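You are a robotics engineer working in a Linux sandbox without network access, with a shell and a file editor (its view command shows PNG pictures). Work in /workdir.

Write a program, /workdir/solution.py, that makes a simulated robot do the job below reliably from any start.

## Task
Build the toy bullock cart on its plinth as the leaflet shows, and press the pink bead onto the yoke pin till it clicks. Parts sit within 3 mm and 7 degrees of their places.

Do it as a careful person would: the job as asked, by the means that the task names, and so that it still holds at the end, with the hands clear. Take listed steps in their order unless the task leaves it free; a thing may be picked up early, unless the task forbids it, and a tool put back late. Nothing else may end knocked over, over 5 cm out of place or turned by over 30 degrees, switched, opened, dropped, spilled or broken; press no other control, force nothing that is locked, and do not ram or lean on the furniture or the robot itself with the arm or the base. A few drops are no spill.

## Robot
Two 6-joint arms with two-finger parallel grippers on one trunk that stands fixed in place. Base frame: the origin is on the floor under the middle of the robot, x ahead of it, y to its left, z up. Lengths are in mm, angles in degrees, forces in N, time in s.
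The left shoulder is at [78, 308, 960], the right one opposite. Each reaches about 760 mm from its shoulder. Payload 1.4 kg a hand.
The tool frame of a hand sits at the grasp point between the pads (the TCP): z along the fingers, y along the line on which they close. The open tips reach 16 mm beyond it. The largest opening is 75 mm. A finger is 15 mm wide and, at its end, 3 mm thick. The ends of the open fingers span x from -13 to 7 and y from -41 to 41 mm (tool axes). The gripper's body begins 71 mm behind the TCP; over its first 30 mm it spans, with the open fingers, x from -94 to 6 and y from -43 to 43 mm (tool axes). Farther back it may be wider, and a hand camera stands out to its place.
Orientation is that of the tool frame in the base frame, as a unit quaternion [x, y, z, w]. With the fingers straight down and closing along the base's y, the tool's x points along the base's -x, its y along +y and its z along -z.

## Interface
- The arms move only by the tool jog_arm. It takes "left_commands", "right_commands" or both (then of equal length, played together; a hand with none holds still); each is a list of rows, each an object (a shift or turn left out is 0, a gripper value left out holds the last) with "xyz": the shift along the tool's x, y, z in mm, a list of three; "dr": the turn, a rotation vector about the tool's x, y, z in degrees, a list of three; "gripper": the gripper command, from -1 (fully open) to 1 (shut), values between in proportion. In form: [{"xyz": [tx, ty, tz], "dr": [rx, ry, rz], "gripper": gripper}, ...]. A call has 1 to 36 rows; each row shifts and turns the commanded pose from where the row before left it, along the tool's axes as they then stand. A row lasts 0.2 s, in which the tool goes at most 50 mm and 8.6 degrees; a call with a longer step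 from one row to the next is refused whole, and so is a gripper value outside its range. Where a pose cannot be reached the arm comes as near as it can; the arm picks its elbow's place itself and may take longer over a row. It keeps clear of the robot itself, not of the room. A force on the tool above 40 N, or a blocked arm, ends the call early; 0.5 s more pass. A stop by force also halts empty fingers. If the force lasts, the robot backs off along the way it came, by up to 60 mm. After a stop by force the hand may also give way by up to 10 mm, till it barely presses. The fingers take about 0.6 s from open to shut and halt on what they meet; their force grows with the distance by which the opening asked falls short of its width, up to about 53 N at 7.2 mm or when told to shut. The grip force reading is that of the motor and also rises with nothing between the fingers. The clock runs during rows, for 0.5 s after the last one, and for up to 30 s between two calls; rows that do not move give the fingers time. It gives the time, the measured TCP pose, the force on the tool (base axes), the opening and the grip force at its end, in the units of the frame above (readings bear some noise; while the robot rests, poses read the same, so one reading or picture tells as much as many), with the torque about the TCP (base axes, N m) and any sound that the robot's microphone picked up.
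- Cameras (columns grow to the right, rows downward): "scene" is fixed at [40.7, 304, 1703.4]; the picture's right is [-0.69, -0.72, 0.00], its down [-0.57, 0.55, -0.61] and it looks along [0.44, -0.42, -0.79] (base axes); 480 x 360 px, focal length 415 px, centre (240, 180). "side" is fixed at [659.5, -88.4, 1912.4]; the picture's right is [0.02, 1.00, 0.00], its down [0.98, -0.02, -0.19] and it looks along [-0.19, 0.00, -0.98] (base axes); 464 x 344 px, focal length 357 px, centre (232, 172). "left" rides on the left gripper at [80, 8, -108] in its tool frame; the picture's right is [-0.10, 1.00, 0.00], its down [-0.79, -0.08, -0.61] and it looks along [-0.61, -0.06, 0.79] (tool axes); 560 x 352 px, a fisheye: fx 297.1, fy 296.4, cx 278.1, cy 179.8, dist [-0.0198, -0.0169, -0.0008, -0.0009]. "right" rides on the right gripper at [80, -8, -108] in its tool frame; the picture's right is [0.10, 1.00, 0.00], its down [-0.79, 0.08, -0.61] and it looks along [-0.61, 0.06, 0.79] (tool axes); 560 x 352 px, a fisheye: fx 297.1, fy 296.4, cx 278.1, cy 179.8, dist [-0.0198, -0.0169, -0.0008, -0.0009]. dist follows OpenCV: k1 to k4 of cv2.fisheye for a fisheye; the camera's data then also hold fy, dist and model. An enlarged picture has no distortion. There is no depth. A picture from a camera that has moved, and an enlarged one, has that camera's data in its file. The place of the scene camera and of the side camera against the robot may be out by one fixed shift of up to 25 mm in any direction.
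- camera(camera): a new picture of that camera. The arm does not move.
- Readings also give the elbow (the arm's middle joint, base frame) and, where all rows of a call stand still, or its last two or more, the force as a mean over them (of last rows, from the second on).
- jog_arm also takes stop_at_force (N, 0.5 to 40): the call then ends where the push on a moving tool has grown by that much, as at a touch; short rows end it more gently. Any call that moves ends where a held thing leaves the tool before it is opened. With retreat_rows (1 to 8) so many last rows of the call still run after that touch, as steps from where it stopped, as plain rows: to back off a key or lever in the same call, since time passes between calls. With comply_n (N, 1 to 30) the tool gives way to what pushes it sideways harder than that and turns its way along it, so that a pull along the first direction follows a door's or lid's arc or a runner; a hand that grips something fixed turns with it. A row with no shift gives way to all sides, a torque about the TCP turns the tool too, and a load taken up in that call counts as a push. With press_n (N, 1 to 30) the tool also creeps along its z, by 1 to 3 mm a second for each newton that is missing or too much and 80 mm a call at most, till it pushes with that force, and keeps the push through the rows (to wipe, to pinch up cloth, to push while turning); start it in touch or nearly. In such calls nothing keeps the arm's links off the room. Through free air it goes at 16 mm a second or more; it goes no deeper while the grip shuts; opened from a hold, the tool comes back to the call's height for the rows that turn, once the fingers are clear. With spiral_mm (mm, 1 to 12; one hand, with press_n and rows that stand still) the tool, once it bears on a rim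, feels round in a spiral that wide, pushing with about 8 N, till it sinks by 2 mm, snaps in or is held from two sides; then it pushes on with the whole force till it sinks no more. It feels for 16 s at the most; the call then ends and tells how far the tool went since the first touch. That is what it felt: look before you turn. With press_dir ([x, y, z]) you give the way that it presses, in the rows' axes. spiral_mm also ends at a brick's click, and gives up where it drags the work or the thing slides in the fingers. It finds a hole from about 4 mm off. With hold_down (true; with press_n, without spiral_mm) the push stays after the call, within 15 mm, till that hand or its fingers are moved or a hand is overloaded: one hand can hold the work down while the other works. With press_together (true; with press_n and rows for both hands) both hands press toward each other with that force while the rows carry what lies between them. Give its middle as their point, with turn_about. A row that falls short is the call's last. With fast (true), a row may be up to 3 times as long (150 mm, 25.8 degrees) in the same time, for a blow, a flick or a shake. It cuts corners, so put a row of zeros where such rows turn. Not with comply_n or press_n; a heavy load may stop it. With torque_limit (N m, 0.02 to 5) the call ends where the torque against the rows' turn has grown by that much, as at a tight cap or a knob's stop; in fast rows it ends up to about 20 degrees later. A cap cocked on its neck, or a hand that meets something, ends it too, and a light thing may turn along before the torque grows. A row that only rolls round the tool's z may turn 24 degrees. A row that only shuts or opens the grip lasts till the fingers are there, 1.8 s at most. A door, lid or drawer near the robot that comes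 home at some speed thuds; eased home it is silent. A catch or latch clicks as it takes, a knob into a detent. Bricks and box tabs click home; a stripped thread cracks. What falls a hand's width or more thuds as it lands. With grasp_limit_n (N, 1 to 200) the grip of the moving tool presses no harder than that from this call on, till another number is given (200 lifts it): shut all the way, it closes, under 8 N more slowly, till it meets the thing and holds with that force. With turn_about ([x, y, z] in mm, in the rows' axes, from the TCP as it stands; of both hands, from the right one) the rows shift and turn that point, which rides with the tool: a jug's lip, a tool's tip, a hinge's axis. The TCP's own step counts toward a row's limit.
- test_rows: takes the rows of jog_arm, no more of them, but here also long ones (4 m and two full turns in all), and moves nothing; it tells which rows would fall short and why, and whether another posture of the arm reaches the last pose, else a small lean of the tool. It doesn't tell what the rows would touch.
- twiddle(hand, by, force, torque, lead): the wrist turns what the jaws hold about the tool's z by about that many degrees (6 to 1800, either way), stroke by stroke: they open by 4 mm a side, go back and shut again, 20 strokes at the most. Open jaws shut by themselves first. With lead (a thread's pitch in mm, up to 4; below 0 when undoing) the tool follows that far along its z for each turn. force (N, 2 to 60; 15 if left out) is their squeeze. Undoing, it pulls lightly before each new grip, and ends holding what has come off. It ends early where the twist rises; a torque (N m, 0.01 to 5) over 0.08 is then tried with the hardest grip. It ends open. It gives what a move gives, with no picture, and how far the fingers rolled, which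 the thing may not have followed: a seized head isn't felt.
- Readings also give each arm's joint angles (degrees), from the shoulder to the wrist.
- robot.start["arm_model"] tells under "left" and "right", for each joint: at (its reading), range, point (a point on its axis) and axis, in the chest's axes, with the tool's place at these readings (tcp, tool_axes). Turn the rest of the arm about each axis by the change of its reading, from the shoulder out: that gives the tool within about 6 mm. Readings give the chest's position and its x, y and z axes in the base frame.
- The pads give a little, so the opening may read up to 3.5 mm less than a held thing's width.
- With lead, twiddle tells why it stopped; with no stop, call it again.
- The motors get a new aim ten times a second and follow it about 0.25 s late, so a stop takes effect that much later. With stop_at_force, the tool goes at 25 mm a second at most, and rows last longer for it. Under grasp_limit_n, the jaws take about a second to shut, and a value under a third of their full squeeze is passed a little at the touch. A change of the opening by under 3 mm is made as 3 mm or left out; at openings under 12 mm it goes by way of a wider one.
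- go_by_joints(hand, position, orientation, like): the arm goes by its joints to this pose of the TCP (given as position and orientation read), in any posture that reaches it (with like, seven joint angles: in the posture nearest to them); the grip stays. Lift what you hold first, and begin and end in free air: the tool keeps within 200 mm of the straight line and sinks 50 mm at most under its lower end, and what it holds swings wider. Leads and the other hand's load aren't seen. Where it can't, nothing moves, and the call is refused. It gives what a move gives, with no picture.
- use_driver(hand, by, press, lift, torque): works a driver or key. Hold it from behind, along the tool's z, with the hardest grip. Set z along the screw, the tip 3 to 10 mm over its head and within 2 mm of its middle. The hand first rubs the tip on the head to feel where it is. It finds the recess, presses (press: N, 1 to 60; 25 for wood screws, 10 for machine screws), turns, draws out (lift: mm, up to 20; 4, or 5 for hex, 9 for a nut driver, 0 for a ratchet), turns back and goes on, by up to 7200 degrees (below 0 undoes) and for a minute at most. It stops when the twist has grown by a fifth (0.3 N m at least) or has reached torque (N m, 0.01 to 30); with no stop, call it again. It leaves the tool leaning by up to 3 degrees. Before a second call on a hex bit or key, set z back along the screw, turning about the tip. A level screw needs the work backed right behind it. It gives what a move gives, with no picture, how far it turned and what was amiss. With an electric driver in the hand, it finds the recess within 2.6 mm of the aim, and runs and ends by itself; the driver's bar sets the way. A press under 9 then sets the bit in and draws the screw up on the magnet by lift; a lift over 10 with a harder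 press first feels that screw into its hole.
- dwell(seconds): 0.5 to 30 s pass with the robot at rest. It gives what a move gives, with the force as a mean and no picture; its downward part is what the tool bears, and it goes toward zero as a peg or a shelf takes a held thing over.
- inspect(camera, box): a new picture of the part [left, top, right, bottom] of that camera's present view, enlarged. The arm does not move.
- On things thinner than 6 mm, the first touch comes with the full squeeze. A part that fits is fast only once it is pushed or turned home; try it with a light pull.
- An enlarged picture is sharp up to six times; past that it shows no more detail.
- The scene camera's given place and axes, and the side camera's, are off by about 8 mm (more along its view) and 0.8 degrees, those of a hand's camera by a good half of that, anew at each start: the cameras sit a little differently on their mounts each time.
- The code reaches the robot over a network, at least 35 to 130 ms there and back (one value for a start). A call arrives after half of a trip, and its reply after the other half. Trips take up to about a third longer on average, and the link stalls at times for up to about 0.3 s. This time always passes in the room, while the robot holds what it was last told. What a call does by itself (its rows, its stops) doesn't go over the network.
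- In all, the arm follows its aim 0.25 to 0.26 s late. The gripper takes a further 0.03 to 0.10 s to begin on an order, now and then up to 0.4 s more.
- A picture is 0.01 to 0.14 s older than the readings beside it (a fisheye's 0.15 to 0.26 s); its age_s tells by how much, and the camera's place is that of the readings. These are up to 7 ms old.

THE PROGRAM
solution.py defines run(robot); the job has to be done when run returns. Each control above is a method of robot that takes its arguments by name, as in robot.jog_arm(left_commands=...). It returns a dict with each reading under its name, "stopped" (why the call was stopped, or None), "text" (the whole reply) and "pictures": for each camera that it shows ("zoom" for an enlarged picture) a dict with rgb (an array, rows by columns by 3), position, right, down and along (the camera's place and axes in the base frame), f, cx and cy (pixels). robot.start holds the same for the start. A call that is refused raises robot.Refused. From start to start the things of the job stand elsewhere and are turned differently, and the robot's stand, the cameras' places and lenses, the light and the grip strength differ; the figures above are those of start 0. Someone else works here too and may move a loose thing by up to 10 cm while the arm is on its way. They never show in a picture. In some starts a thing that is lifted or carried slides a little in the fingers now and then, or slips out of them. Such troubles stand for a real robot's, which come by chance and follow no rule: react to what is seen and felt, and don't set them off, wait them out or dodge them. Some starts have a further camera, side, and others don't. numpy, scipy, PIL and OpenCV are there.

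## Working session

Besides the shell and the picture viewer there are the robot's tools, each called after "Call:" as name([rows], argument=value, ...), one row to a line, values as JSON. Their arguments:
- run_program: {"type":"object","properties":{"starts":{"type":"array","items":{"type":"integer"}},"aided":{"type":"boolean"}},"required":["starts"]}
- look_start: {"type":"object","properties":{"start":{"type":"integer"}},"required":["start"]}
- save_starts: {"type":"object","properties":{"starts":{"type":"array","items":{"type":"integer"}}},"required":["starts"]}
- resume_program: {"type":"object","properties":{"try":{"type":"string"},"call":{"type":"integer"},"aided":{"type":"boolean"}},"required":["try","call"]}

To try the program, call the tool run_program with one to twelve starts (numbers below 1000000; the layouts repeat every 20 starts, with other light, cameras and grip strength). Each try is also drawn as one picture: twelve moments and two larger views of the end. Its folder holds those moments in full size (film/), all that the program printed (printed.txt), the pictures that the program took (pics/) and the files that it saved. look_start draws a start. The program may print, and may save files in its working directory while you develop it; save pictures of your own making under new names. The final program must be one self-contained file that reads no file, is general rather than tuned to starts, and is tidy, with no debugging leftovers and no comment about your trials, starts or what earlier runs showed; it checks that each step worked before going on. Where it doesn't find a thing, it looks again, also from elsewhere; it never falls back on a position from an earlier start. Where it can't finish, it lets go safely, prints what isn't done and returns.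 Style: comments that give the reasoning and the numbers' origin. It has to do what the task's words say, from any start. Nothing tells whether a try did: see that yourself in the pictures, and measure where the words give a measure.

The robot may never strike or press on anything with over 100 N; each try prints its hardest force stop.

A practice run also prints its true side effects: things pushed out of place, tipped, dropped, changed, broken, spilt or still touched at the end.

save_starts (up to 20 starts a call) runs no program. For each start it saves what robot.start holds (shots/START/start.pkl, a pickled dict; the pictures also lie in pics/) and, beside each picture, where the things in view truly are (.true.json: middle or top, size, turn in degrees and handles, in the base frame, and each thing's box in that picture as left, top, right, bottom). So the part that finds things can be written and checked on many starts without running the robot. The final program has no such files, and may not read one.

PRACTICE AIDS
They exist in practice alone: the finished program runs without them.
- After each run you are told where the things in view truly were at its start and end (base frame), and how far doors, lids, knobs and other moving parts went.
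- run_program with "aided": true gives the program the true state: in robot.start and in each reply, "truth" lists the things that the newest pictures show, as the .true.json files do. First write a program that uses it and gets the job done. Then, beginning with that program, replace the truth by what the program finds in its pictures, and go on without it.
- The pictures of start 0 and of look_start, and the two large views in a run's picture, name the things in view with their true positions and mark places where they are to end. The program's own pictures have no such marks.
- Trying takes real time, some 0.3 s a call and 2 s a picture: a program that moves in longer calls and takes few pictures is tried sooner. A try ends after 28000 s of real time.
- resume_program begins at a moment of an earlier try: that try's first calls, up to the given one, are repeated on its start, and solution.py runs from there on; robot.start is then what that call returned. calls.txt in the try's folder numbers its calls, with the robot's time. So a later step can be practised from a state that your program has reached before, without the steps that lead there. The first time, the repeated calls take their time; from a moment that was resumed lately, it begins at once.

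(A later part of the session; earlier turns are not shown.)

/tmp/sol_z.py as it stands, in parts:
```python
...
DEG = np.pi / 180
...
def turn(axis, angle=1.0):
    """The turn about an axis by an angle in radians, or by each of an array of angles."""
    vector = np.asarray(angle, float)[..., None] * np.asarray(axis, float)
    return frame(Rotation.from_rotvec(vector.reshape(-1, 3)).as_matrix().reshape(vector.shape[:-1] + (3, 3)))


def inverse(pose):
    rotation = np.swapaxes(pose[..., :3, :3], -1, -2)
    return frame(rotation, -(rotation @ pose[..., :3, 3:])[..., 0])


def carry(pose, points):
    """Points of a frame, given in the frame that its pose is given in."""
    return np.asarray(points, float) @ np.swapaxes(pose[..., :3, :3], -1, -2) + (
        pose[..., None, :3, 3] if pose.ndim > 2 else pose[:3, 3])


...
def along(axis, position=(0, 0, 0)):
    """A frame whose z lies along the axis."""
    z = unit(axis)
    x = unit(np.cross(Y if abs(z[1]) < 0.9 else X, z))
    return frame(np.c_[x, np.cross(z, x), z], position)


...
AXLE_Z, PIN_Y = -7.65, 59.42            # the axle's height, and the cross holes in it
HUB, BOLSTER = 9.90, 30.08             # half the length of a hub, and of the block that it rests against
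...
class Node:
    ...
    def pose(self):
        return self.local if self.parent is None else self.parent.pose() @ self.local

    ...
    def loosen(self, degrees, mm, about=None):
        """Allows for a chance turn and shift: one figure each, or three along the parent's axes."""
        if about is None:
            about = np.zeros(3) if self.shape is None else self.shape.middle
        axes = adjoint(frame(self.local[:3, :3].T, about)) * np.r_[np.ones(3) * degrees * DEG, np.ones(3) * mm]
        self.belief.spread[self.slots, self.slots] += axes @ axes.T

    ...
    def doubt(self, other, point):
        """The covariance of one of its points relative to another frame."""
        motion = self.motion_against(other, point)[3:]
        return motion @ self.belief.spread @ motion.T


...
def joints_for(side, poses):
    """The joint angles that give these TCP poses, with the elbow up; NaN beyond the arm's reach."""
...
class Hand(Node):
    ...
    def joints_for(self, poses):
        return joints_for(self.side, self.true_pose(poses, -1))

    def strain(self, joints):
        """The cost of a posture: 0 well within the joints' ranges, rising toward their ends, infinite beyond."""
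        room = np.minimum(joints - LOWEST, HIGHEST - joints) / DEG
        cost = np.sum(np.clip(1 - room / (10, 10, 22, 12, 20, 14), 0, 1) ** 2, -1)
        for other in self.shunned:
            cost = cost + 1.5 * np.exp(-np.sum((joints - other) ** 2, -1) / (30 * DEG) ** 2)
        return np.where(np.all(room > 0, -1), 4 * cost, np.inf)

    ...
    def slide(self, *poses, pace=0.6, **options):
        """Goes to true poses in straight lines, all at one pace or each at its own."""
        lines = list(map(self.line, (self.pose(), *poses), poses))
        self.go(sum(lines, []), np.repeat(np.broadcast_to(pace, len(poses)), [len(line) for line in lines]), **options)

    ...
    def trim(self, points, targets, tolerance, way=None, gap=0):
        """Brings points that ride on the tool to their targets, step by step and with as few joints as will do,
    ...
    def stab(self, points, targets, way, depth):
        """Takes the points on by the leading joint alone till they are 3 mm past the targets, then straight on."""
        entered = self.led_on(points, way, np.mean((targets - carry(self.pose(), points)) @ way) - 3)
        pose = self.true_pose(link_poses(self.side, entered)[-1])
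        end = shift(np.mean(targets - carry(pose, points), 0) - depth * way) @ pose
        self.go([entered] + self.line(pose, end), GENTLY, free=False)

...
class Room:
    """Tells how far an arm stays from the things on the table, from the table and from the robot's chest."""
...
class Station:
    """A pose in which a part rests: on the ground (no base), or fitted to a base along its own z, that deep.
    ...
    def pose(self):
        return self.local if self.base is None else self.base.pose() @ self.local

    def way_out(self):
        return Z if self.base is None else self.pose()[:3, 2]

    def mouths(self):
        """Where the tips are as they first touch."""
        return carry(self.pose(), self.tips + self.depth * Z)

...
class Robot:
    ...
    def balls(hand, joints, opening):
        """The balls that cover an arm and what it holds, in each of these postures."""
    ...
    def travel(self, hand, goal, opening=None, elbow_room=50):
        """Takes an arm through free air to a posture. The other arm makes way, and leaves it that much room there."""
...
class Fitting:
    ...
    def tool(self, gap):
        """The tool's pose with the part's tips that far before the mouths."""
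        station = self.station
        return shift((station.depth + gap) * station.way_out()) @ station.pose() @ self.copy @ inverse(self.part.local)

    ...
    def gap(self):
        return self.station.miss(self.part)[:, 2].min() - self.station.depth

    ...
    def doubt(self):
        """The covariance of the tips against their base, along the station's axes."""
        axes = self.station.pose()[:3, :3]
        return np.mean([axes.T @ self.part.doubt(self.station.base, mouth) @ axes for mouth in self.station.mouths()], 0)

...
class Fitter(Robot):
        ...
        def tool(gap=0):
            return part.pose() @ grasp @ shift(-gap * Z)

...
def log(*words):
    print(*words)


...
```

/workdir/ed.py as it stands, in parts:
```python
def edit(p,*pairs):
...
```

```bash
cd /workdir && cp -r src src_031 && cat > /tmp/e.py <<'E'
import sys; sys.path.insert(0,'/workdir')
from ed import edit
edit('i',
("""    def height(self):
        return self.station.miss""","""    def course(self, station, height, aside=0):
        \"\"\"The points of the tool to steer by, where they are with the part that high in a station, and the way out.\"\"\"
        points = (self.station.lane or self.station).tips
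        return (carry(self.part.local @ inverse(self.copy), points), carry(station.pose(), points + height * Z) + aside,
                station.way_out())

    def height(self):
        return self.station.miss"""),
("""        axes = self.station.pose()[:3, :3]
        return np.mean([axes.T @ self.part.doubt(self.station.base, mouth) @ axes for mouth in self.station.mouths()], 0)
""","""        axes, tips = self.station.pose()[:3, :3], carry(self.hand.pose(), self.tips())
        return np.mean([axes.T @ self.part.doubt(self.station.base, tip) @ axes for tip in tips], 0)
"""),
("""        self.fitter.travel(self.hand, self.hand.joints_for(self.tool(25)))
        self.part.loosen(1, 0.3)
""","""        \"\"\"After a long way the hand may be 20 mm off, so it first stops where the part and the fingertips have that room.\"\"\"
        fitter, hand, gaps = self.fitter, self.hand, np.array([25, 37, 50, 65])
        postures = hand.joints_for(np.array([self.tool(gap) for gap in gaps]))
        centres, radii = fitter.balls(hand, np.nan_to_num(postures), hand.width)
        rooms = Room(fitter.world, self.part).gaps(centres[:, radii < 6], radii[radii < 6], 20)
        log('   rooms', rooms.round(1), hand.strain(postures).round(1))
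        fitter.travel(hand, postures[np.argmin(np.minimum(hand.strain(postures), 99) + gaps / 8 - rooms)])
        self.part.loosen(1, 0.3)
"""),
("""                hand.slide(self.tool(13), pace=0.3)     # with all joints at work it may stray by 4 mm
                hand.trim(self.tips(), station.mouths() + aside, 1.5, station.way_out(), 7)
            else:
                moved = hand.trim(self.tips(), station.mouths() + aside, 0.6, station.way_out(), 5)
""","""                # With all joints at work it may stray by 4 mm.
                hand.slide(*[self.tool(self.gap() - 5)] * int(self.gap() > 30), self.tool(13), pace=0.3)
                hand.trim(*self.course(station, station.depth, aside), 7, 1.5)
            else:
                moved = hand.trim(*self.course(station, station.depth, aside), 5, 0.4 + station.play / 2)
"""),
("hand.stab(self.tips(), station.mouths() + aside, station.way_out(), min(station.depth + 2, 11))","hand.stab(*self.course(station, station.depth, aside), min(station.depth + 2, 11))"),
("""            gate = carry(lane.pose(), lane.tips + height * Z)
            hand.trim(self.tips(), gate, 1.2, lane.way_out(), 3)
            hand.stab(self.tips(), gate, lane.way_out(), height + 2 + 1.5 * count)
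""","""            hand.trim(*self.course(lane, height), 3, 1.2)
            hand.stab(*self.course(lane, height), height + 2 + 1.5 * count)
"""),
("moved = hand.trim(np.zeros((1, 3)), tool()[None, :3, 3], 1.8)","moved = hand.trim(np.zeros((1, 3)), tool()[None, :3, 3])"),
("""        which rocks the bed by half of what its pegs allow.\"\"\"
        local, tips = along(side * Y, (0, side * (BOLSTER + HUB + 0.5), AXLE_Z)), [-HUB * Z]
        return Station(bed, local, 40, tips, 1.3, Station(plinth, on_posts @ turn(X, side * 3.5 * DEG) @ local, 27.5, tips))
""","""        which rocks the bed by half of what its pegs allow. Askew by over 3 degrees it locks, so it is steered
        by two points of its axis.\"\"\"
        local = along(side * Y, (0, side * (BOLSTER + HUB + 0.5), AXLE_Z))
        lane = Station(plinth, on_posts @ turn(X, side * 3 * DEG) @ local, 27.5, [-HUB * Z, 28 * Z])
        return Station(bed, local, 40, [-HUB * Z], 0.8, lane)
"""))
edit('f',("def trim(self, points, targets, tolerance, way=None, gap=0):","def trim(self, points, targets, way=None, gap=0, tolerance=1.8):"))
E
python /tmp/e.py && grep -n "trim(" src/*.py && cat x4.py build.py && cat src/e_world.py
```

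```text
src/f_arm.py:327:    def trim(self, points, targets, way=None, gap=0, tolerance=1.8):
src/i_job.py:120:                hand.trim(*self.course(station, station.depth, aside), 7, 1.5)
src/i_job.py:122:                moved = hand.trim(*self.course(station, station.depth, aside), 5, 0.4 + station.play / 2)
src/i_job.py:193:            hand.trim(*self.course(lane, height), 3, 1.2)
src/i_job.py:333:            moved = hand.trim(np.zeros((1, 3)), tool()[None, :3, 3])


def experiment(job):
    import os, json, sys
    start = os.getcwd().split('start')[-1]
    plan = json.load(open('/workdir/plan.json'))
    plan = plan.get(start, plan.get('all', {}))
    if 'only' in plan:
        if not job.plinth_ready:
            try:
                job.place_plinth()
            except Trouble as trouble:
                log('TROUBLE', trouble); job.free_hands(False); job.place_plinth()
        steps = {name: stations for name, stations in leaflet_steps(job.world)}
        old = dict(job.steps)
        job.steps = [(name, old.get(name, steps[name])[:count]) for name, count in plan['only']]
    job.PATIENCE = plan.get('patience', 4)
    while True:
        try:
            job.build()
            return job.stand_clear()
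        except Trouble:
            name = job.next_step()[0]
            log('TROUBLE', 'giving up on', name)
            if name in ('plinth', 'bed', 'check') or not plan.get('skip'):
                raise
            job.steps = [step for step in job.steps if step[0] != name]
            job.free_hands(True)


def run(robot):
    import sys; sys.path.insert(0,'/workdir'); import hook
    hook.main(globals(),robot)
import sys,dev
tail=open(sys.argv[1]).read() if len(sys.argv)>1 else ''
open('/workdir/solution.py','w').write(dev.source()+tail)


# ---------------------------------------------------------------- the things of the job

class Kind:
    """A shape with the ways in which it comes to rest, each as its own direction that then points up (it may be put
    down in the first few, the steady ones), its number of equal positions about z, and where it can be pinched.
    The makeshift pinches are good only for bringing it to a better place. A wheel fits in any position,
    but is alike to the fingers only from spoke to spoke."""

    ROUND = 24

    def __init__(self, shape, rests, steady=1, folds=1, pinches=(), yaws=np.arange(0, 360, 15), flips=(0,), makeshifts=(),
                 spokes=ROUND):
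        self.shape, self.pinches, self.makeshifts, self.grasps, self.round = shape, pinches, makeshifts, {}, folds == self.ROUND
        self.copies = np.vstack([turn(Z, np.arange(folds) * 2 * np.pi / folds) @ turn(X, flip * DEG) for flip in flips])
        self.alike = np.arange(len(self.copies)) % (self.ROUND // spokes) == 0
        rests = [inverse(along(up)) if abs(unit(up)[2]) < 1 else turn(X, np.arccos(up[2])) for up in rests]
        turns = [turn(Z, DEG * yaws[:1 if self.round and abs(rest[2, 2]) > 0.999 else None]) @ rest for rest in rests]
        self.turns, self.steady_turns = np.vstack(turns), np.vstack([some[::2] for some in turns[:steady]])


def lying(degrees):
    """The upward direction of a turned part that lies with its top end raised by that angle."""
    return np.cos(degrees * DEG), 0, np.sin(degrees * DEG)


def pinches_round(axis, point, across, cost=0.0):
    """Pinches (point, line of closing, cost) all round a turned stretch."""
    return [(point, turn(axis, angle * DEG)[:3, :3] @ across, cost) for angle in range(0, 180, 15)]


BY_EDGES = 5     # the cost of such a pinch


def bar_pinches(places, height):
    """A bar is best held by two faces; if the arm can't reach so, two opposite edges will do."""
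    return [((x, 0, height / 2), (0, np.cos(angle * DEG), np.sin(angle * DEG)), cost + BY_EDGES * (angle % 90 > 0)) for x, cost in places
            for angle in (0, 90, 12, -12, 22, -22, 32, -32)]


def make_kinds():
    askew, bar, endless, neck = np.arange(-18, 19, 6), [Z, Y, -Y, -Z], Kind.ROUND, unit((24.7, 0, 5.1))

    def turned(shape, rests, steady, *heights):
        """A part that lies close by a tray's side can only be taken aslant or, if it is short, by its ends."""
        aslant = [((0, 0, heights[0][0]), (0, np.cos(angle * DEG), side * np.sin(angle * DEG)), BY_EDGES)
                  for side in (1, -1) for angle in (22, 45, 68)]
        by_ends = [(shape.middle * Z, way, BY_EDGES) for way in (Z, -Z) if shape.reach < 20]
        return Kind(shape, rests, steady, endless, [((0, 0, z), Y, cost) for z, cost in heights], makeshifts=aslant + by_ends)

    # Of a bullock that lies far off, the arm may reach only the upper edge of the base, and that only aslant.
    by_base = [((-2, 5.5 * side, 3.3), (0, side * np.sin(angle * DEG), np.cos(angle * DEG)), BY_EDGES + angle / 5)
               for side in (1, -1) for angle in (25, 38, 48, 56)]
    return {
        'leaflet': Kind(leaflet_shape(), [Z], yaws=askew),
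        'left tray': Kind(left_tray_shape(), [Z], yaws=askew),
        'right tray': Kind(right_tray_shape(), [Z], yaws=askew),
        'plinth': Kind(plinth_shape(), [Z], 1, 1, pinches_round(Z, (BED_X + PEG_X, 0, 61), Y), np.arange(0, 360, 10)),
        'bullock': Kind(bullock_shape(), [Z, Y, -Y, (-0.79, 0, 0.62)], 3, 1,
                        [pinch for x in (-24, -12, -3, 8) for pinch in pinches_round(X, (x, 0, BACK), Y, -min(x + 12, 0) / 8)]
                        + pinches_round(neck, (37, 0, 52.9), Y, 4)[::2] + [((x, y, 3.3), Z, 4) for x in (-2, 30) for y in (-6, 6)]
                        + [((x, y, 21), X if y else Y, 4) for x in (19.9, -24) for y in (-7, 0, 7)], makeshifts=by_base),
        'bed': Kind(bed_shape(), [(-0.09, 0, 1), Z, -Z], 1, 1, [((x, 0, DECK / 2), Y, 0) for x in (-20, 20)]
                    + [pinch for y in (-46, 46) for pinch in pinches_round(Y, (0, y, AXLE_Z), X, 3)]),
        # A wheel is held by the faces of its rim; one that lies flat, by a spoke.
        'wheel': Kind(wheel_shape(), [lying(80), lying(-80), X], 2, endless,
                      [(carry(turn(Z, angle * DEG), 37 * X), Z, 0) for angle in (0, 15, 30)]
                      + [(radius * X, Y, 4) for radius in (19, 22, 25)], flips=(0, 180), spokes=8),
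        'linchpin': turned(linchpin_shape(), [lying(0), Z, -Z, lying(22)], 1, (9, 0)),
        'driver': turned(driver_shape(), [lying(0), Z, -Z], 1, (57.5, 0.3), (31, 0), (9, 0.5)),
        'churn': turned(churn_shape(), [lying(-8), Z, -Z, lying(28)], 1, (42.5, 0), (14.5, 0.3)),
        'red stake': turned(stake_shape('red'), [lying(0), Z], 1, (34, 0), (22, 0.2)),
        'yellow stake': turned(stake_shape('yellow'), [lying(0), Z], 1, (34, 0), (22, 0.2)),
        'rail': Kind(rail_shape(), bar, 3, 2, bar_pinches([(0, 0), (10, 0.3), (30, 1)], 8)),
        'yoke': Kind(yoke_shape(), bar, 3, 2, bar_pinches([(12, 0.5), (17, 0), (34, 1)], 6.7)),
        'bead': turned(bead_shape(), [lying(0), Z, lying(78), -Z], 3, (9.5, 0)),
    }


class Thing(Node):
    def __init__(self, world, name):
        self.kind = world.kinds[name]
        super().__init__(world, name, self.kind.shape)
        self.homes = []         # (tray, pose on it): where such a part is kept
        self.seats = []         # (base, pose on it): where it belongs
        self.checked = True     # false while its pose is only a guess from afar
        self.support = 0.0      # the share of its edges that showed when it was last found
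        self.large = self.shape.reach > 140         # plinth, trays and leaflet, which can only stand flat on the table
        self.good = world.GOOD - 0.08 * (name in ('bullock', 'plinth', 'bed'))      # many of their edges are faint
        self.grips = []         # (hand, grasp): how it has been taken so far
        self.must_click = name == 'bead'        # till the click has been heard

    def jolt(self, size):
        """Allows for a push: what lies loose slides and turns; what is held or fitted may tilt, too."""
        if self.parent is None:
            level = 0.03 if self.large else 0.4
            self.loosen(size * np.array([level, level, 1]) * 150 / (60 + self.shape.reach), size * np.array([2.5, 2.5, level]))
        else:
            self.loosen(2.5 * size, 1.2 * size)


class World(Belief):
    """All things on the table, and how they are found in pictures."""

    def __init__(self):
        super().__init__()
        self.kinds, self.hands = make_kinds(), []
        self.table = Node(self, 'table')
        self.leaflet, self.left_tray, self.right_tray, self.plinth = (
            Thing(self, name) for name in ('leaflet', 'left tray', 'right tray', 'plinth'))

        left, right, across = self.left_tray, self.right_tray, turn(Z, -90 * DEG)
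        self.parts = []
        for name, tray, pose in (
                [('bed', left, shift(BED_AT) @ across)]
                + [('wheel', left, shift(place) @ along(X)) for place in WHEELS_AT]
                + [('red stake' if 0 < k < 5 else 'yellow stake', right, shift(place)) for k, place in enumerate(STAKES_AT)]
                + [('rail', right, shift(place) @ across) for place in RAILS_AT] + [('yoke', right, shift(YOKE_AT) @ across)]):
            self.parts.append(Thing(self, name))
            self.parts[-1].homes = [(tray, pose)]
            self.parts[-1].put(tray, pose, 1.5, np.array([1.2, 1.2, 0.4]))
        self.bed, self.racked = self.parts[0], list(self.parts)
        self.plinth_place, self.plinth_stops = np.eye(4), []        # where it is to stand, and where it may on the way
        for name, tray, holes in (('bullock', None, []), ('bullock', None, []), ('driver', right, RIGHT_HOLES),
                                  ('churn', right, RIGHT_HOLES), ('bead', None, []), ('linchpin', left, LEFT_HOLES),
                                  ('linchpin', left, LEFT_HOLES)):
            self.parts.append(Thing(self, name))
            self.parts[-1].homes = [(tray, shift(*hole, 0)) for hole in holes]

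    def named(self, name):
        return [part for part in self.parts if part.name == name]

    def hide(self, thing):
        self.scenery = [other for other in self.scenery if not other.rides_on(thing)]

    def lose(self, thing):
        """A thing that isn't where it was believed to be has no place till it is found again."""
        self.hide(thing)
        thing.hand_over(None)
        thing.checked = False

    def ground(self, points, without=()):
        """The height of what lies under the points: table, tray, plinth or bed."""
        height = np.full(points.shape[:-1], float(TABLE_TOP))
        for slab, half, top in ((self.left_tray, TRAY_HALF, 0), (self.right_tray, TRAY_HALF, 0), (self.plinth, PLINTH_HALF, SLAB),
                                (self.bed, DECK_HALF, DECK)):
            if slab in self.scenery and slab not in without and (slab is not self.bed or slab.parent is not None):
                height[np.all(abs(carry(inverse(slab.pose()), points)[..., :2]) < half, -1)] = slab.pose()[2, 3] + top
        return height

    def settle(self, shape, poses):
        """The poses, raised or lowered till the shape just touches the ground."""
        points = carry(poses, shape.extremes)
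        ground = TABLE_TOP if shape.reach > 140 else self.ground(points)
        return shift((ground - points[..., 2]).max(-1)[..., None] * Z) @ poses

    def overhang(self, thing):
        """How far a loose thing's middle lies beyond all that it could rest on. From one side, a turned part looks
        much the same whether it leans toward the camera or away; only a pose that it can keep is likely."""
        points = carry(thing.pose(), thing.shape.points)
        heights = np.maximum(points[:, 2] - self.ground(points), 0)
        feet = points[heights < heights.min() + 1.5 + 0.15 * thing.shape.reach] - thing.middle()
        return max(0, -(feet[:, :2] @ unit(SPREAD_OUT[::9, :2]).T).max(0).min()) * (thing.parent is None)

    def on_table(self, points, margins):
        """Whether the points lie over the table, at least that far from its near edge and from its sides."""
        low, high = self.table.shape.points.min(0)[:2] + margins, self.table.shape.points.max(0)[:2] - margins
        points = carry(inverse(self.table.pose()), points)[..., :2]
        return np.all((points > low) & (points < high), -1)

    def see_table(self, pictures):
        """Takes the rectangle round all large blue patches before the robot for the table; its near edge sets the direction."""
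        points = []
        for picture in pictures:
            hue = opponent(picture.reduced(2).rgb)[..., 1:]
            blue = cv2.morphologyEx(np.uint8(np.all((hue < (-0.05, -0.07)) & (hue > -0.5), -1)), cv2.MORPH_OPEN, np.ones((5, 5)))
            _, labels, sizes, _ = cv2.connectedComponentsWithStats(blue)
            for label in np.flatnonzero(sizes[1:, 4] > 0.02 * blue.size):
                patch = picture.level_points(2 * np.argwhere(labels == label + 1)[:, ::-1] + 0.5, TABLE_TOP)
                if np.mean(np.all(abs(patch[:, :2] - (600, 0)) < (250, 500), 1)) > 0.1:
                    points.append(patch)
        points = np.vstack(points)
        points = points[(abs(points[:, 0] - 550) < 350) & (abs(points[:, 1]) < 900)]
        poses = shift(0, -50, TABLE_TOP) @ turn(Z, np.arange(-10, 10, 0.5) * DEG)
        points = carry(inverse(poses), points[ConvexHull(points[:, :2]).vertices])
        best = np.argmax(points[..., 0].min(1))
        (near, right, _), left = points[best].min(0), points[best, :, 1].max()
        self.table.shape = Shape([box('table', (near, near + 900), (right, left), (-1, 0))], 50, 100)
        self.place(self.table, None, poses[best], 0, 0)

    def place(self, thing, parent, local, degrees, mm):
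        """Enters a thing as found there, with the parts that are racked on it or fitted to it."""
        thing.put(parent, local, degrees, mm)
        self.hide(thing)
        self.scenery += [thing] + [part for part in self.parts if part is not thing and part.rides_on(thing)]

    def try_out(self, thing, odds, parent, local):
        """Enters a thing at a guessed pose and fits it to the picture. Returns the share of its edges found."""
        picture = odds.picture
        if parent is not None:
            self.place(thing, parent, local, 2, np.array([0.5, 0.5, 0.3]))
        elif thing.large:
            self.place(thing, None, local, np.array([0.1, 0.1, 8]), np.array([40, 40, 0.1]))
        else:
            # Near the edge of a tray it may well lean on that edge.
            uneven = np.ptp(self.ground(thing.shape.reach * SPREAD_OUT + carry(local, thing.shape.middle))) > 0
            self.place(thing, None, local, np.array([14, 14, 20] if uneven else [4, 4, 20]), np.array([25, 25, 5 if uneven else 1.2]))
        group = [other for other in self.scenery if other.rides_on(thing)]
        pixels = thing.shape.reach * picture.focal / picture.project(thing.middle())[1]
        moved = np.zeros(len(self.spread))
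        for size in [size for size in (4, 2) if pixels > 25 * size]:
            moved = self.fit(picture.reduced(size), group, self.spread, moved, [(4, 3, 2.5, 2), (2.5, 2, 1.5)], 150)[0]
        _, self.spread, edges = self.fit(picture, group, self.spread, moved, [(3, 2.5, 2), (2, 1.5, 1.2)], 250)
        return sum(e.support * e.worth.sum() for e in edges) / (sum(e.worth.sum() for e in edges) + 2)

    def find(self, thing, all_odds, allowed, believed=()):
        """Seeks a thing in these pictures, at the allowed points, and enters it if it is there."""
        shape, guesses = thing.shape, []
        for odds in all_odds:
            for seed in odds.seeds(shape, allowed, 2 if thing.large else 5):
                guesses += [(score, odds, None, pose) for score, pose in odds.best_poses(
                    shape, thing.kind.turns, seed, lambda poses: self.settle(shape, poses), 3)]
            for base, local in [*thing.homes, *thing.seats, *believed]:
                pose = local if base is None else base.pose() @ local
                if (base is None or base in self.scenery) and allowed(carry(pose, shape.middle)):
                    guesses.append((1.2 * odds.score(shape, pose[None], 1)[0], odds, base, local))
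        before, best, least = self.remember(), (0, None), 0.12 * np.median([shape.face(way)[2] for way in (50, 100, 150)])
        for score, odds, parent, local in sorted(guesses, key=lambda guess: -guess[0])[:5 if thing.large else 15]:
            if 0.55 * score > best[0]:      # else it could hardly win
                thing.support = support = self.try_out(thing, odds, parent, local)
                merit = odds.score(shape, thing.pose()[None], 0.5)[0] * support ** 3
                DEBUG.append((thing.name, score, support, merit, thing.middle()))
                if support > self.FAIR + 0.05 and merit > least and self.on_table(thing.middle(), (-5, 20)):
                    # Of two poses that fit alike, the one in a rack or seat is the likelier.
                    merit *= max(0.4, 1 - self.overhang(thing) / 8) if parent is None else 1.3
                    if merit > best[0]:
                        best = merit, self.remember()
                self.restore(before)
        if best[0] > 0:
            self.restore(best[1])
            for odds in all_odds:
                odds.add([other for other in self.scenery if other.rides_on(thing)])
        return best[0] > 0


DEBUG = []
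```

```bash
cd /workdir && echo '{"limit":7000,"all":{"patience":5,"skip":1}}' > plan.json && (timeout 400 python fake.py x4.py 6 > /tmp/f6.txt 2>&1 & timeout 400 python fake.py x4.py 0 > /tmp/f0.txt 2>&1; wait); tail -n 8 /tmp/f6.txt /tmp/f0.txt | cut -c1-200; cat fake.py | grep -n "chdir\|makedirs"
```

```text
==> /tmp/f6.txt <==

==> /tmp/f0.txt <==
62:    import os,shutil; d='/workdir/runs/fake_start%s'%sys.argv[2]; shutil.rmtree(d,ignore_errors=True); os.makedirs(d); os.chdir(d)
```

```bash
cd /workdir && grep -E "TROUBLE|rooms|Error|fit |slid" runs/fake_start0/log.txt | cut -c1-170 | head -70; tail -n 2 runs/fake_start6/log.txt | cut -c1-200;  grep -c Error runs/fake_start6/log.txt
```

```text
[75 142/71] fit bullock at [ 428. -142.  749.] z [ 0.26 -0.12 -0.96] q [ 35.  36. 104.  31. -18. -58.]
[75 142/71]    rooms [19.4 18.2 17.7 20. ] [0. 0. 0. 0.]
[95 164/81] TROUBLE the bullock does not sit right
[105 184/87] fit bullock at [ 427. -142.  749.] z [ 0.    0.11 -0.99] q [ 29.  40.  91.  45.   2. -62.]
[105 184/87]    rooms [19.4 18.2 17.7 20. ] [0. 0. 0. 0.]
[130 214/98] fit bullock at [ 352. -141.  749.] z [ 0.01  0.68 -0.74] q [ 14.  18. 129.  20.  37. -73.]
[130 214/98]    rooms [19.5 18.5 17.8 20. ] [0. 0. 0. 0.]
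[158 246/114] fit bed at [390.  -8. 806.] z [ 0.32 -0.01 -0.95] q [-49.  34.  98.  35.  13. -45.]
[158 246/114]    rooms [20. 20. 20. 20.] [0. 0. 0. 0.]
[183 286/133] fit wheel at [351.  -9. 798.] z [-0.01 -0.04 -1.  ] q [-53.  37.  87.  54.  -3.  39.]
[183 286/133]    rooms [15.8 15.9 16.1 16.3] [0. 0. 0. 0.]
[204 318/144]    slid [[-1.37, -3.27, 0.39]] lane [[-0.1, -2.3, -0.9], [1.0, -1.9, -0.9]] lag [ 0.2  1.1 -1.   0.6 -0.6  0.5]
[210 322/151] TROUBLE the wheel does not sit right
[219 342/161] fit wheel at [351. -10. 799.] z [-0.02  0.06 -1.  ] q [ 52.  35.  90.  54.  -0. -40.]
[219 342/161]    rooms [16.2 16.3 16.5 16.7] [0. 0. 0. 0.]
[236 364/171]    slid [[-2.92, -1.95, 1.33]] lane [[-1.2, -1.0, 0.2], [0.9, -0.7, 0.1]] lag [-0.3  1.3 -0.8  0.6  0.2 -0.3]
[242 368/177] TROUBLE the wheel does not sit right
[253 385/190] fit wheel at [432. -10. 797.] z [-0.02 -0.58 -0.81] q [-29.  47.  73.  42. -32.  57.]
[253 385/190]    rooms [12.9 12.8 12.6 12.4] [0.  0.  0.9 inf]
[287 430/199]    slid [[2.87, -5.46, -1.1]] lane [[0.4, -4.3, -0.3], [-4.1, -2.8, -0.6]] lag [-0.7 -1.3  0.7 -0.8  0.6 -0.5]
[290 433/202] TROUBLE the wheel does not go home
[291 435/203] fit wheel at [431. -10. 798.] z [-0.01 -0.59 -0.81] q [-29.  46.  75.  41. -32.  57.]
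[291 435/203]    rooms [14.9 14.9 14.9 14.9] [0.  0.  0.4 2.8]
[324 476/217]    slid [[6.66, -0.15, -3.36]] lane [[4.2, 1.0, -2.3], [-0.6, 3.1, -2.7]] lag [-0.1 -1.   0.8 -0.7  0.7 -0.4]
[327 479/220] TROUBLE the wheel does not go home
[343 502/234] fit wheel at [431. -12. 798.] z [-0.01 -0.58 -0.81] q [-32.  50.  69.  42. -31.  54.]
[343 502/234]    rooms [14.2 14.1 14.  13.8] [0.  0.5 2.5 inf]
[376 544/248]    slid [[5.84, -0.74, -3.7]] lane [[3.5, 0.5, -2.8], [-1.5, 2.0, -3.2]] lag [-0.1 -1.   0.8 -0.9  0.6 -0.6]
[379 548/252] TROUBLE the wheel does not go home
[380 549/253] fit wheel at [431. -11. 798.] z [-0.   -0.59 -0.81] q [-32.  49.  71.  40. -31.  54.]
[380 549/253]    rooms [14.9 14.9 14.9 14.9] [0.  0.2 1.5 inf]
[406 584/262]    slid [[4.2, 0.54, -3.89]] lane [[1.8, 1.8, -3.1], [-3.3, 3.3, -3.5]] lag [ 0.  -1.3  0.8 -0.6  0.7 -0.4]
[412 588/269] TROUBLE the wheel does not sit right
[425 618/281] fit wheel at [432. -12. 797.] z [-0.    0.42 -0.91] q [ 32.  50.  65.  52.  18. -58.]
[425 618/281]    rooms [12.8 12.6 12.4 20. ] [0.2 1.3 inf inf]
[457 655/291]    slid [[3.39, 0.82, -3.31]] lane [[0.9, 1.6, -2.7], [-4.4, 0.6, -3.1]] lag [ 0.2 -1.4  0.9 -0.9 -0.4  0.3]
[463 659/295] TROUBLE the wheel does not sit right
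[463 659/295] TROUBLE giving up on wheel
[463 659/307] TROUBLE there is no way to take the linchpin to its place
[465 662/320] TROUBLE there is no way to take the linchpin to its place
[470 674/339] TROUBLE there is no way to take the linchpin to its place
[472 676/354] TROUBLE there is no way to take the linchpin to its place
[476 682/371] TROUBLE there is no way to take the linchpin to its place
[476 682/371] TROUBLE giving up on linchpin
[497 717/385] fit driver at [390. -33. 815.] z [-0.18  0.65 -0.74] q [19. 37. 98. 42. 39. 92.]
[497 717/385]    rooms [20. 20. 20. 20.] [0. 0. 0. 0.]
[549 865/398]     look right j0 bed 0.89 drive 0.88
[549 865/398]    miss [[-0.45, -0.69, -2.81]] was [[-0.3, -0.4, -3.0]] [-1.4 -0.7  0.7] sd [1.19 0.56 0.42]
0
```

```bash
cd /workdir && awk -F'[][ ]' '$2>=253 && $2<=327' runs/fake_start0/log.txt | grep -v "look " | cut -c1-200
```

```text
[253 385/190] fit wheel at [432. -10. 797.] z [-0.02 -0.58 -0.81] q [-29.  47.  73.  42. -32.  57.]
[253 385/190]    rooms [12.9 12.8 12.6 12.4] [0.  0.  0.9 inf]
[256 393/192]    miss [[0.08, -2.14, 64.27]] was [[0.4, -2.8, 64.7]] [-0.1  0.4  0.4] sd [0.67 0.92 0.25]
[257 398/193]    views 35 [(6.8, [0.41, 0.72, -0.56]), (7.0, [0.35, 0.61, -0.71]), (7.0, [0.21, 0.8, -0.56])] took [ 0.41  0.72 -0.56]
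[258 398/194]    miss [[0.55, -2.43, 64.42]] was [[0.1, -2.1, 64.3]] [-0.   0.4  0.4] sd [0.3  0.33 0.25]
[259 400/194]       trim [[-13.9, 0.3, 0.3], [-13.9, 0.3, 0.2]] [ 0.    0.   -0.23  0.   -1.77  0.  ] False
[260 401/194]       trim [[-12.9, 5.7, -3.6], [-12.9, 6.0, -3.5]] [ 0.    0.    0.17  0.   -0.28  0.  ] False
[261 402/194]       trim [[-11.3, 6.0, -3.0], [-11.3, 6.3, -2.7]] [0. 0. 0. 0. 0. 0.] True
[262 402/195]    miss [[2.98, 5.94, 51.15]] was [[3.2, 5.9, 51.3]] [-0.5 -0.5 -1.5] sd [0.25 0.3  0.19]
[263 402/196]    miss [[3.17, 5.82, 51.25]] was [[3.0, 5.9, 51.2]] [-0.5 -0.5 -1.6] sd [0.25 0.29 0.21]
[263 402/196]       trim [[-11.3, 5.9, -2.9], [-11.2, 6.3, -2.6]] [-0.   -0.01  0.    1.5   0.    0.  ] False
[264 404/196]       trim [[-5.4, 2.8, -1.9], [-5.4, 3.1, -0.8]] [0.   0.   0.04 0.   0.01 0.  ] False
[265 405/196]       trim [[-5.4, 2.8, -1.9], [-5.4, 3.1, -0.8]] [0.   0.   0.04 0.   0.01 0.  ] False
[266 406/196]       trim [[-4.9, 2.5, -1.4], [-4.9, 2.8, -0.2]] [-0.   -0.03  0.   -0.    0.    0.  ] False
[267 407/196]       trim [[-5.2, 2.6, -2.3], [-5.1, 2.9, -1.1]] [ 0.    0.    0.14 -0.    0.    0.  ] False
[268 408/196]       trim [[-5.2, 2.6, -2.3], [-5.1, 2.9, -1.1]] [ 0.    0.    0.14 -0.    0.    0.  ] False
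[270 410/197]    miss [[1.26, 1.99, 44.11]] was [[1.4, 2.0, 44.2]] [-0.5 -1.9 -0.9] sd [0.21 0.26 0.17]
[271 410/197]    miss [[1.34, 1.94, 44.15]] was [[1.3, 2.0, 44.1]] [-0.5 -1.9 -0.9] sd [0.23 0.28 0.2 ]
[271 410/197]       trim [[-4.2, 2.0, -1.2], [-4.1, 2.3, 0.0]] [-0.01 -0.04  0.   -0.    0.    0.  ] False
[272 411/197]       trim [[-4.2, 2.0, -1.2], [-4.1, 2.3, 0.0]] [-0.01 -0.04  0.   -0.    0.    0.  ] False
[273 412/197]       trim [[-4.4, 2.1, -2.1], [-4.4, 2.4, -0.9]] [-0.04  0.05  0.   -0.    0.    0.93] False
[274 413/197]       trim [[-4.9, 1.9, -1.1], [-4.8, 2.6, -0.1]] [-0.03 -0.05  0.   -0.    0.    0.  ] False
[275 415/197]       trim [[-4.3, 2.6, -1.1], [-4.3, 3.4, -0.1]] [ 0.    0.   -0.14  0.    0.17  0.  ] False
[276 416/197]       trim [[-5.0, 2.6, -1.5], [-5.0, 3.3, -0.6]] [ 0.03 -0.01  0.    0.    0.    0.  ] False
[278 419/197]    stabbed [[1.5, -0.46, 28.35]] lag [-0.2 -1.   0.6 -0.8  0.6 -0.4]
[279 419/198]    miss [[1.2, -0.13, 28.2]] was [[-0.0, 0.7, 29.4]] [-0.9 -3.2 -0.1] sd [0.43 0.57 0.3 ]
[280 419/199]    miss [[1.47, -0.48, 28.38]] was [[1.2, -0.1, 28.2]] [-0.9 -3.2 -0.1] sd [0.28 0.34 0.22]
[280 419/199]       trim [[-1.6, 0.9, 2.9], [-1.6, 1.8, 7.6]] [-0.04 -0.74  0.    0.    0.    2.16] False
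[281 421/199]       trim [[-4.2, 2.1, -0.9], [-4.2, 4.1, 2.7]] [ 0.   -0.27  0.    0.    0.22 -0.07] False
[282 422/199]       trim [[-5.8, 1.8, -3.8], [-5.7, 3.7, -0.5]] [ 0.    0.    0.27  0.    0.   -0.65] False
[283 423/199]       trim [[-4.5, 1.2, -2.9], [-4.4, 3.0, 0.7]] [-0.04  0.02  0.    0.    0.    0.  ] False
[284 424/199]       trim [[-3.4, 2.6, -2.9], [-3.3, 4.5, 0.7]] [ 0.   -0.04  0.    0.    0.43 -0.  ] False
[285 426/199]       trim [[-4.2, 1.9, -3.3], [-4.2, 3.7, 0.1]] [0.   0.   0.14 0.   0.12 0.  ] False
[287 430/199]    slid [[2.87, -5.46, -1.1]] lane [[0.4, -4.3, -0.3], [-4.1, -2.8, -0.6]] lag [-0.7 -1.3  0.7 -0.8  0.6 -0.5]
[288 430/200]    miss [[2.6, -5.15, -1.15]] was [[2.0, -4.5, -0.0]] [-1.6 -2.9  1.1] sd [0.43 0.58 0.24]
[289 430/202]    miss [[2.86, -5.62, -1.16]] was [[2.6, -5.2, -1.1]] [-1.7 -3.   1.2] sd [0.25 0.35 0.2 ]
[290 433/202] TROUBLE the wheel does not go home
[291 435/202] CHECKPOINT 291 4
[291 435/203] fit wheel at [431. -10. 798.] z [-0.01 -0.59 -0.81] q [-29.  46.  75.  41. -32.  57.]
[291 435/203]    rooms [14.9 14.9 14.9 14.9] [0.  0.  0.4 2.8]
[294 440/205]    miss [[-0.61, -2.94, 64.63]] was [[-2.4, -2.5, 65.8]] [ 0.7  0.7 -0.2] sd [0.7  0.98 0.37]
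[295 445/206]    views 35 [(6.9, [0.41, 0.72, -0.56]), (7.0, [0.35, 0.61, -0.71]), (7.0, [0.21, 0.8, -0.56])] took [ 0.41  0.72 -0.56]
[296 445/208]    miss [[-0.4, -3.2, 64.78]] was [[-0.6, -2.9, 64.6]] [ 0.5  0.7 -0.1] sd [0.33 0.37 0.29]
[297 447/208]       trim [[-13.7, -1.0, 0.7], [-13.7, -1.2, 0.7]] [ 0.    0.   -0.19  0.   -2.07  0.  ] False
[298 448/208]       trim [[-10.9, 5.0, -2.8], [-10.9, 5.2, -2.3]] [0. 0. 0. 0. 0. 0.] True
[299 448/209]    miss [[3.02, 4.85, 50.87]] was [[3.0, 4.9, 50.9]] [-0.4 -0.7 -1.7] sd [0.27 0.33 0.22]
[300 448/211]    miss [[2.99, 4.91, 50.91]] was [[3.0, 4.8, 50.9]] [-0.4 -0.7 -1.8] sd [0.26 0.3  0.23]
[300 448/211]       trim [[-10.9, 5.0, -2.8], [-10.9, 5.3, -2.3]] [ 0.    0.    0.02  1.3  -0.17  0.  ] False
[301 449/211]       trim [[-5.8, 3.4, -2.4], [-5.7, 3.7, -1.2]] [0.05 0.05 0.   0.   0.   0.  ] False
[302 451/211]       trim [[-6.0, 2.6, -1.5], [-6.0, 2.8, -0.3]] [ 0.   -0.03  0.    0.   -0.12  0.  ] False
[303 452/211]       trim [[-6.1, 3.0, -2.5], [-6.1, 3.3, -1.3]] [0.   0.   0.13 0.   0.   0.  ] False
[304 453/211]       trim [[-5.6, 2.7, -2.0], [-5.5, 3.0, -0.7]] [0.   0.   0.04 0.   0.   0.  ] False
[305 454/211]       trim [[-5.6, 2.7, -2.0], [-5.5, 3.0, -0.7]] [0.   0.   0.04 0.   0.   0.  ] False
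[307 455/213]    miss [[1.12, 2.11, 44.43]] was [[1.1, 2.1, 44.6]] [-0.4 -2.2 -1.5] sd [0.22 0.27 0.19]
[308 455/214]    miss [[1.13, 2.15, 44.52]] was [[1.1, 2.1, 44.4]] [-0.4 -2.2 -1.6] sd [0.24 0.29 0.21]
[308 455/214]       trim [[-4.5, 2.2, -1.0], [-4.5, 2.4, 0.4]] [ 0.    0.   -0.16  0.    0.    0.  ] False
[309 457/214]       trim [[-5.5, 2.7, -2.0], [-5.5, 3.0, -0.7]] [0.   0.   0.03 0.   0.   0.  ] False
[310 458/214]       trim [[-5.5, 2.7, -2.0], [-5.5, 3.0, -0.7]] [0.   0.   0.03 0.   0.   0.  ] False
[311 459/214]       trim [[-5.5, 2.7, -2.0], [-5.5, 3.0, -0.7]] [0.   0.   0.03 0.   0.   0.  ] False
[312 460/214]       trim [[-4.5, 2.2, -1.0], [-4.5, 2.4, 0.4]] [ 0.    0.   -0.16  0.    0.    0.  ] False
[313 462/214]       trim [[-4.5, 2.2, -1.0], [-4.5, 2.4, 0.4]] [ 0.    0.   -0.16  0.    0.    0.  ] False
[315 465/214]    stabbed [[1.17, -0.45, 28.97]] lag [-0.3 -1.2  0.9 -1.   0.5 -0.3]
[316 465/216]    miss [[0.89, -0.08, 28.77]] was [[-0.4, 0.8, 30.1]] [-0.1 -4.  -0.7] sd [0.42 0.58 0.3 ]
[317 465/217]    miss [[1.14, -0.5, 28.94]] was [[0.9, -0.1, 28.8]] [-0.1 -3.9 -0.7] sd [0.28 0.33 0.22]
[317 465/217]       trim [[-2.2, 0.8, 3.4], [-2.1, 1.1, 8.5]] [ 0.   -0.8   0.    0.85 -0.34  3.17] False
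[318 467/217]       trim [[-2.2, 0.1, 0.6], [-2.2, 2.0, 4.9]] [-0.01 -0.4   0.    0.    0.    0.  ] False
[319 468/217]       trim [[-3.2, 0.6, -2.7], [-3.2, 2.6, 1.4]] [-0.01  0.    0.    0.    0.    0.  ] False
[320 469/217]       trim [[-3.2, 0.6, -2.7], [-3.2, 2.6, 1.4]] [-0.01  0.    0.    0.    0.    0.  ] False
[321 470/217]       trim [[-3.2, 0.6, -2.7], [-3.2, 2.6, 1.4]] [-0.01  0.    0.    0.    0.    0.  ] False
[322 472/217]       trim [[-3.2, 0.6, -2.7], [-3.2, 2.6, 1.4]] [-0.01  0.    0.    0.    0.    0.  ] False
[324 476/217]    slid [[6.66, -0.15, -3.36]] lane [[4.2, 1.0, -2.3], [-0.6, 3.1, -2.7]] lag [-0.1 -1.   0.8 -0.7  0.7 -0.4]
[325 476/219]    miss [[6.3, 0.59, -3.55]] was [[5.7, 0.8, -2.2]] [-2.7 -3.4 -0.5] sd [0.44 0.59 0.25]
[326 476/220]    miss [[6.73, -0.09, -3.55]] was [[6.3, 0.6, -3.6]] [-2.8 -3.5 -0.7] sd [0.26 0.35 0.2 ]
[327 479/220] TROUBLE the wheel does not go home
```

```bash
cd /workdir && cat fake.py | cut -c1-260
```

```text
"""offline stand-in: exact kinematics + constant error, ray-cast pictures, parts stick to the fingers"""
import sys,time; sys.path.insert(0,'/workdir')
import dev,numpy as np,cv2,pickle
NS=dev.load(); globals().update(NS)
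class Fake:
    class Refused(Exception): pass
    def __init__(s,start,render=True):
        s.start=dev.pk('/workdir/shots/%d/start'%start); s.W=W=World(); L=dev.pk('/workdir/layouts')[start]; s.t=0; s.render=render; s.n=0
        lo=L['tb'][1]; W.table.shape=Shape([box('table',(lo[0],lo[0]+900),(lo[1],lo[1]+1185),(-1,0))],50,100)
        for k,t in enumerate([W.table,W.leaflet,W.left_tray,W.right_tray,W.plinth]+W.parts):
            t.parent=None; t.local=L[k][1] if k in L else shift(680,-520,740); W.scenery.append(t)
        s.h={n:Hand(W,s,n) for n in('left','right')}; rng=np.random.default_rng(start)
        for h in s.h.values():
            h.errors=np.r_[h.LASTING*rng.normal(size=6)*.7*render,np.zeros(6)]; h.stand(h.joints,75); h.cmd=link_poses(h.side,h.joints)[-1]; h.q=h.joints.copy(); h.w=75
        s.fixed={n:camera_pose(p) for n,p in s.start['pictures'].items()}
    def reply(s):
        r=dict(stopped=None,text='',t=s.t)
        for n,h in s.h.items():
            T=link_poses(h.side,h.q)[-1]; q=(h.q/DEG).round(1)
            r.update({n+'_position':T[:3,3],n+'_orientation':Rotation.from_matrix(T[:3,:3]).as_quat(),n+'_grip_width':h.w,n+'_ft_force':np.zeros(3),n+'_joint angles':[-h.side*q[0],q[1],0,q[2],q[3],90+h.side*q[4],-h.side*q[5]]})
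        for n,h in s.h.items(): h.take_in(r)
        return r
    def jog_arm(s,**k):
        for n,h in s.h.items():
            h.n=TICK*np.random.normal(size=6)*s.render; hist=[]
            for row in k.get(n+'_commands',[]):
                assert np.linalg.norm(row.get('xyz',0))<=50 and np.linalg.norm(row.get('dr',0))<=8.6
                h.cmd=h.cmd@small_pose(np.r_[np.array(row.get('dr',[0,0,0]))*DEG,row.get('xyz',[0,0,0])]); q=joints_for(h.side,h.cmd); s.t+=.2
                if np.all(np.isfinite(q)): hist.append(q)
                if 'gripper' in row and len(hist): h.q=np.clip(h.q,q-BAND+h.n,q+BAND+h.n)
                if 'gripper' in row:
                    s.reply(); w=75*(1-row['gripper'])/2
                    if w>h.w and h.held: h.held.hand_over(None); h.held=None
                    if w<h.w and not h.held:
                        for t in s.W.parts+[s.W.plinth]:
                            x,y,z=carry(inverse(h.pose())@t.pose(),t.shape.points).T; b,f,i,_=finger_spans(z); m=(z<16)&(z>-60)&(x>b)&(x<f)&(abs(y)<h.w/2+1)
                            if m.sum()>5 and (y-i)[m].max()-(y+i)[m].min()>w:
                                hi,lo=(y-i)[m].max(),(y+i)[m].min(); w=hi-lo; t.hand_over(h); t.local=shift(0,-(hi+lo)/2,0)@t.local; h.held=t; break
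                    h.w=w; s.t+=.5
            if hist:
                H=np.array([getattr(h,'c0',hist[0])]+hist+hist[-1:]*2); h.c0=hist[-1]
                for a,b,c in zip(H,H[1:],H[2:]):
                    q=.2*a+.6*b+.2*c; h.q=h.q+np.where((b-a)*(c-b)<-1e-5,.7,1)*(np.clip(h.q,q-BAND+h.n,q+BAND+h.n)-h.q)
        s.t+=.6; return s.reply()
    def dwell(s,seconds): s.t+=seconds; return s.reply()
    def inspect(s,camera,box):
        p=s.start['pictures'][camera]; b=np.array(box,float).reshape(2,2)-[p['cx'],p['cy']]; s.t+=.1
        if camera in s.h:
            h=s.h[camera]; given=h.reading@h.camera.mount; true=h.pose()@h.camera.mount; size=np.array([560,560])
            c=np.array([(x,y) for x in b[:,0] for y in b[:,1]]); r=np.linalg.norm(c,axis=1,keepdims=True); c=c/r*np.tan(np.minimum(r/p['f'],1.1))
        else: given=s.fixed[camera]; true=shift(8,-10,5)@given; size=np.array(p['rgb'].shape[1::-1]); c=b/p['f']
        f=(size/np.ptp(c,axis=0)).min(); cc=size/2-f*(c.min(0)+c.max(0))/2; im=np.zeros((size[1],size[0],3),np.uint8)
        if s.render:
            px=np.argwhere(np.ones(size[::-1]//2))[:,::-1]*2+1.; rays=unit(np.c_[(px-cc)/f,np.ones(len(px))])@true[:3,:3].T; D=np.full(len(px),1e5); C=np.full((len(px),3),120.)
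            for t in s.W.scenery:
                v=t.middle()-true[:3,3]; d=np.linalg.norm(v); m=np.flatnonzero(rays@v>(np.sqrt(d*d-t.shape.reach**2) if d>t.shape.reach else -1e9))
                if len(m):
                    dist,_,pa,no=Stage([(t.shape,t.pose())],true[:3,3]).cast(rays[m]); k=dist<D[m]; D[m[k]]=dist[k]; C[m[k]]=PAINT_TABLE[pa[k],:3]*(.75+.35*abs(no[k]@unit([.3,.2,1])))[:,None]
            im=cv2.resize(cv2.GaussianBlur(np.clip(C,0,255).reshape(*size[::-1]//2,3),(0,0),.5),tuple(size),interpolation=cv2.INTER_CUBIC).clip(0,255).astype(np.uint8)
        return dict(pictures=dict(zoom=dict(rgb=im,f=f,cx=cc[0],cy=cc[1],position=given[:3,3],right=given[:3,0],down=given[:3,1],along=given[:3,2])))
if __name__=='__main__':
    import os,shutil; d='/workdir/runs/fake_start%s'%sys.argv[2]; shutil.rmtree(d,ignore_errors=True); os.makedirs(d); os.chdir(d)
    src=dev.source()+open('/workdir/'+sys.argv[1]).read(); open('solution.py','w').write(src); ns={}; exec(compile(src,'solution.py','exec'),ns); ns['run'](Fake(int(sys.argv[2])))
```

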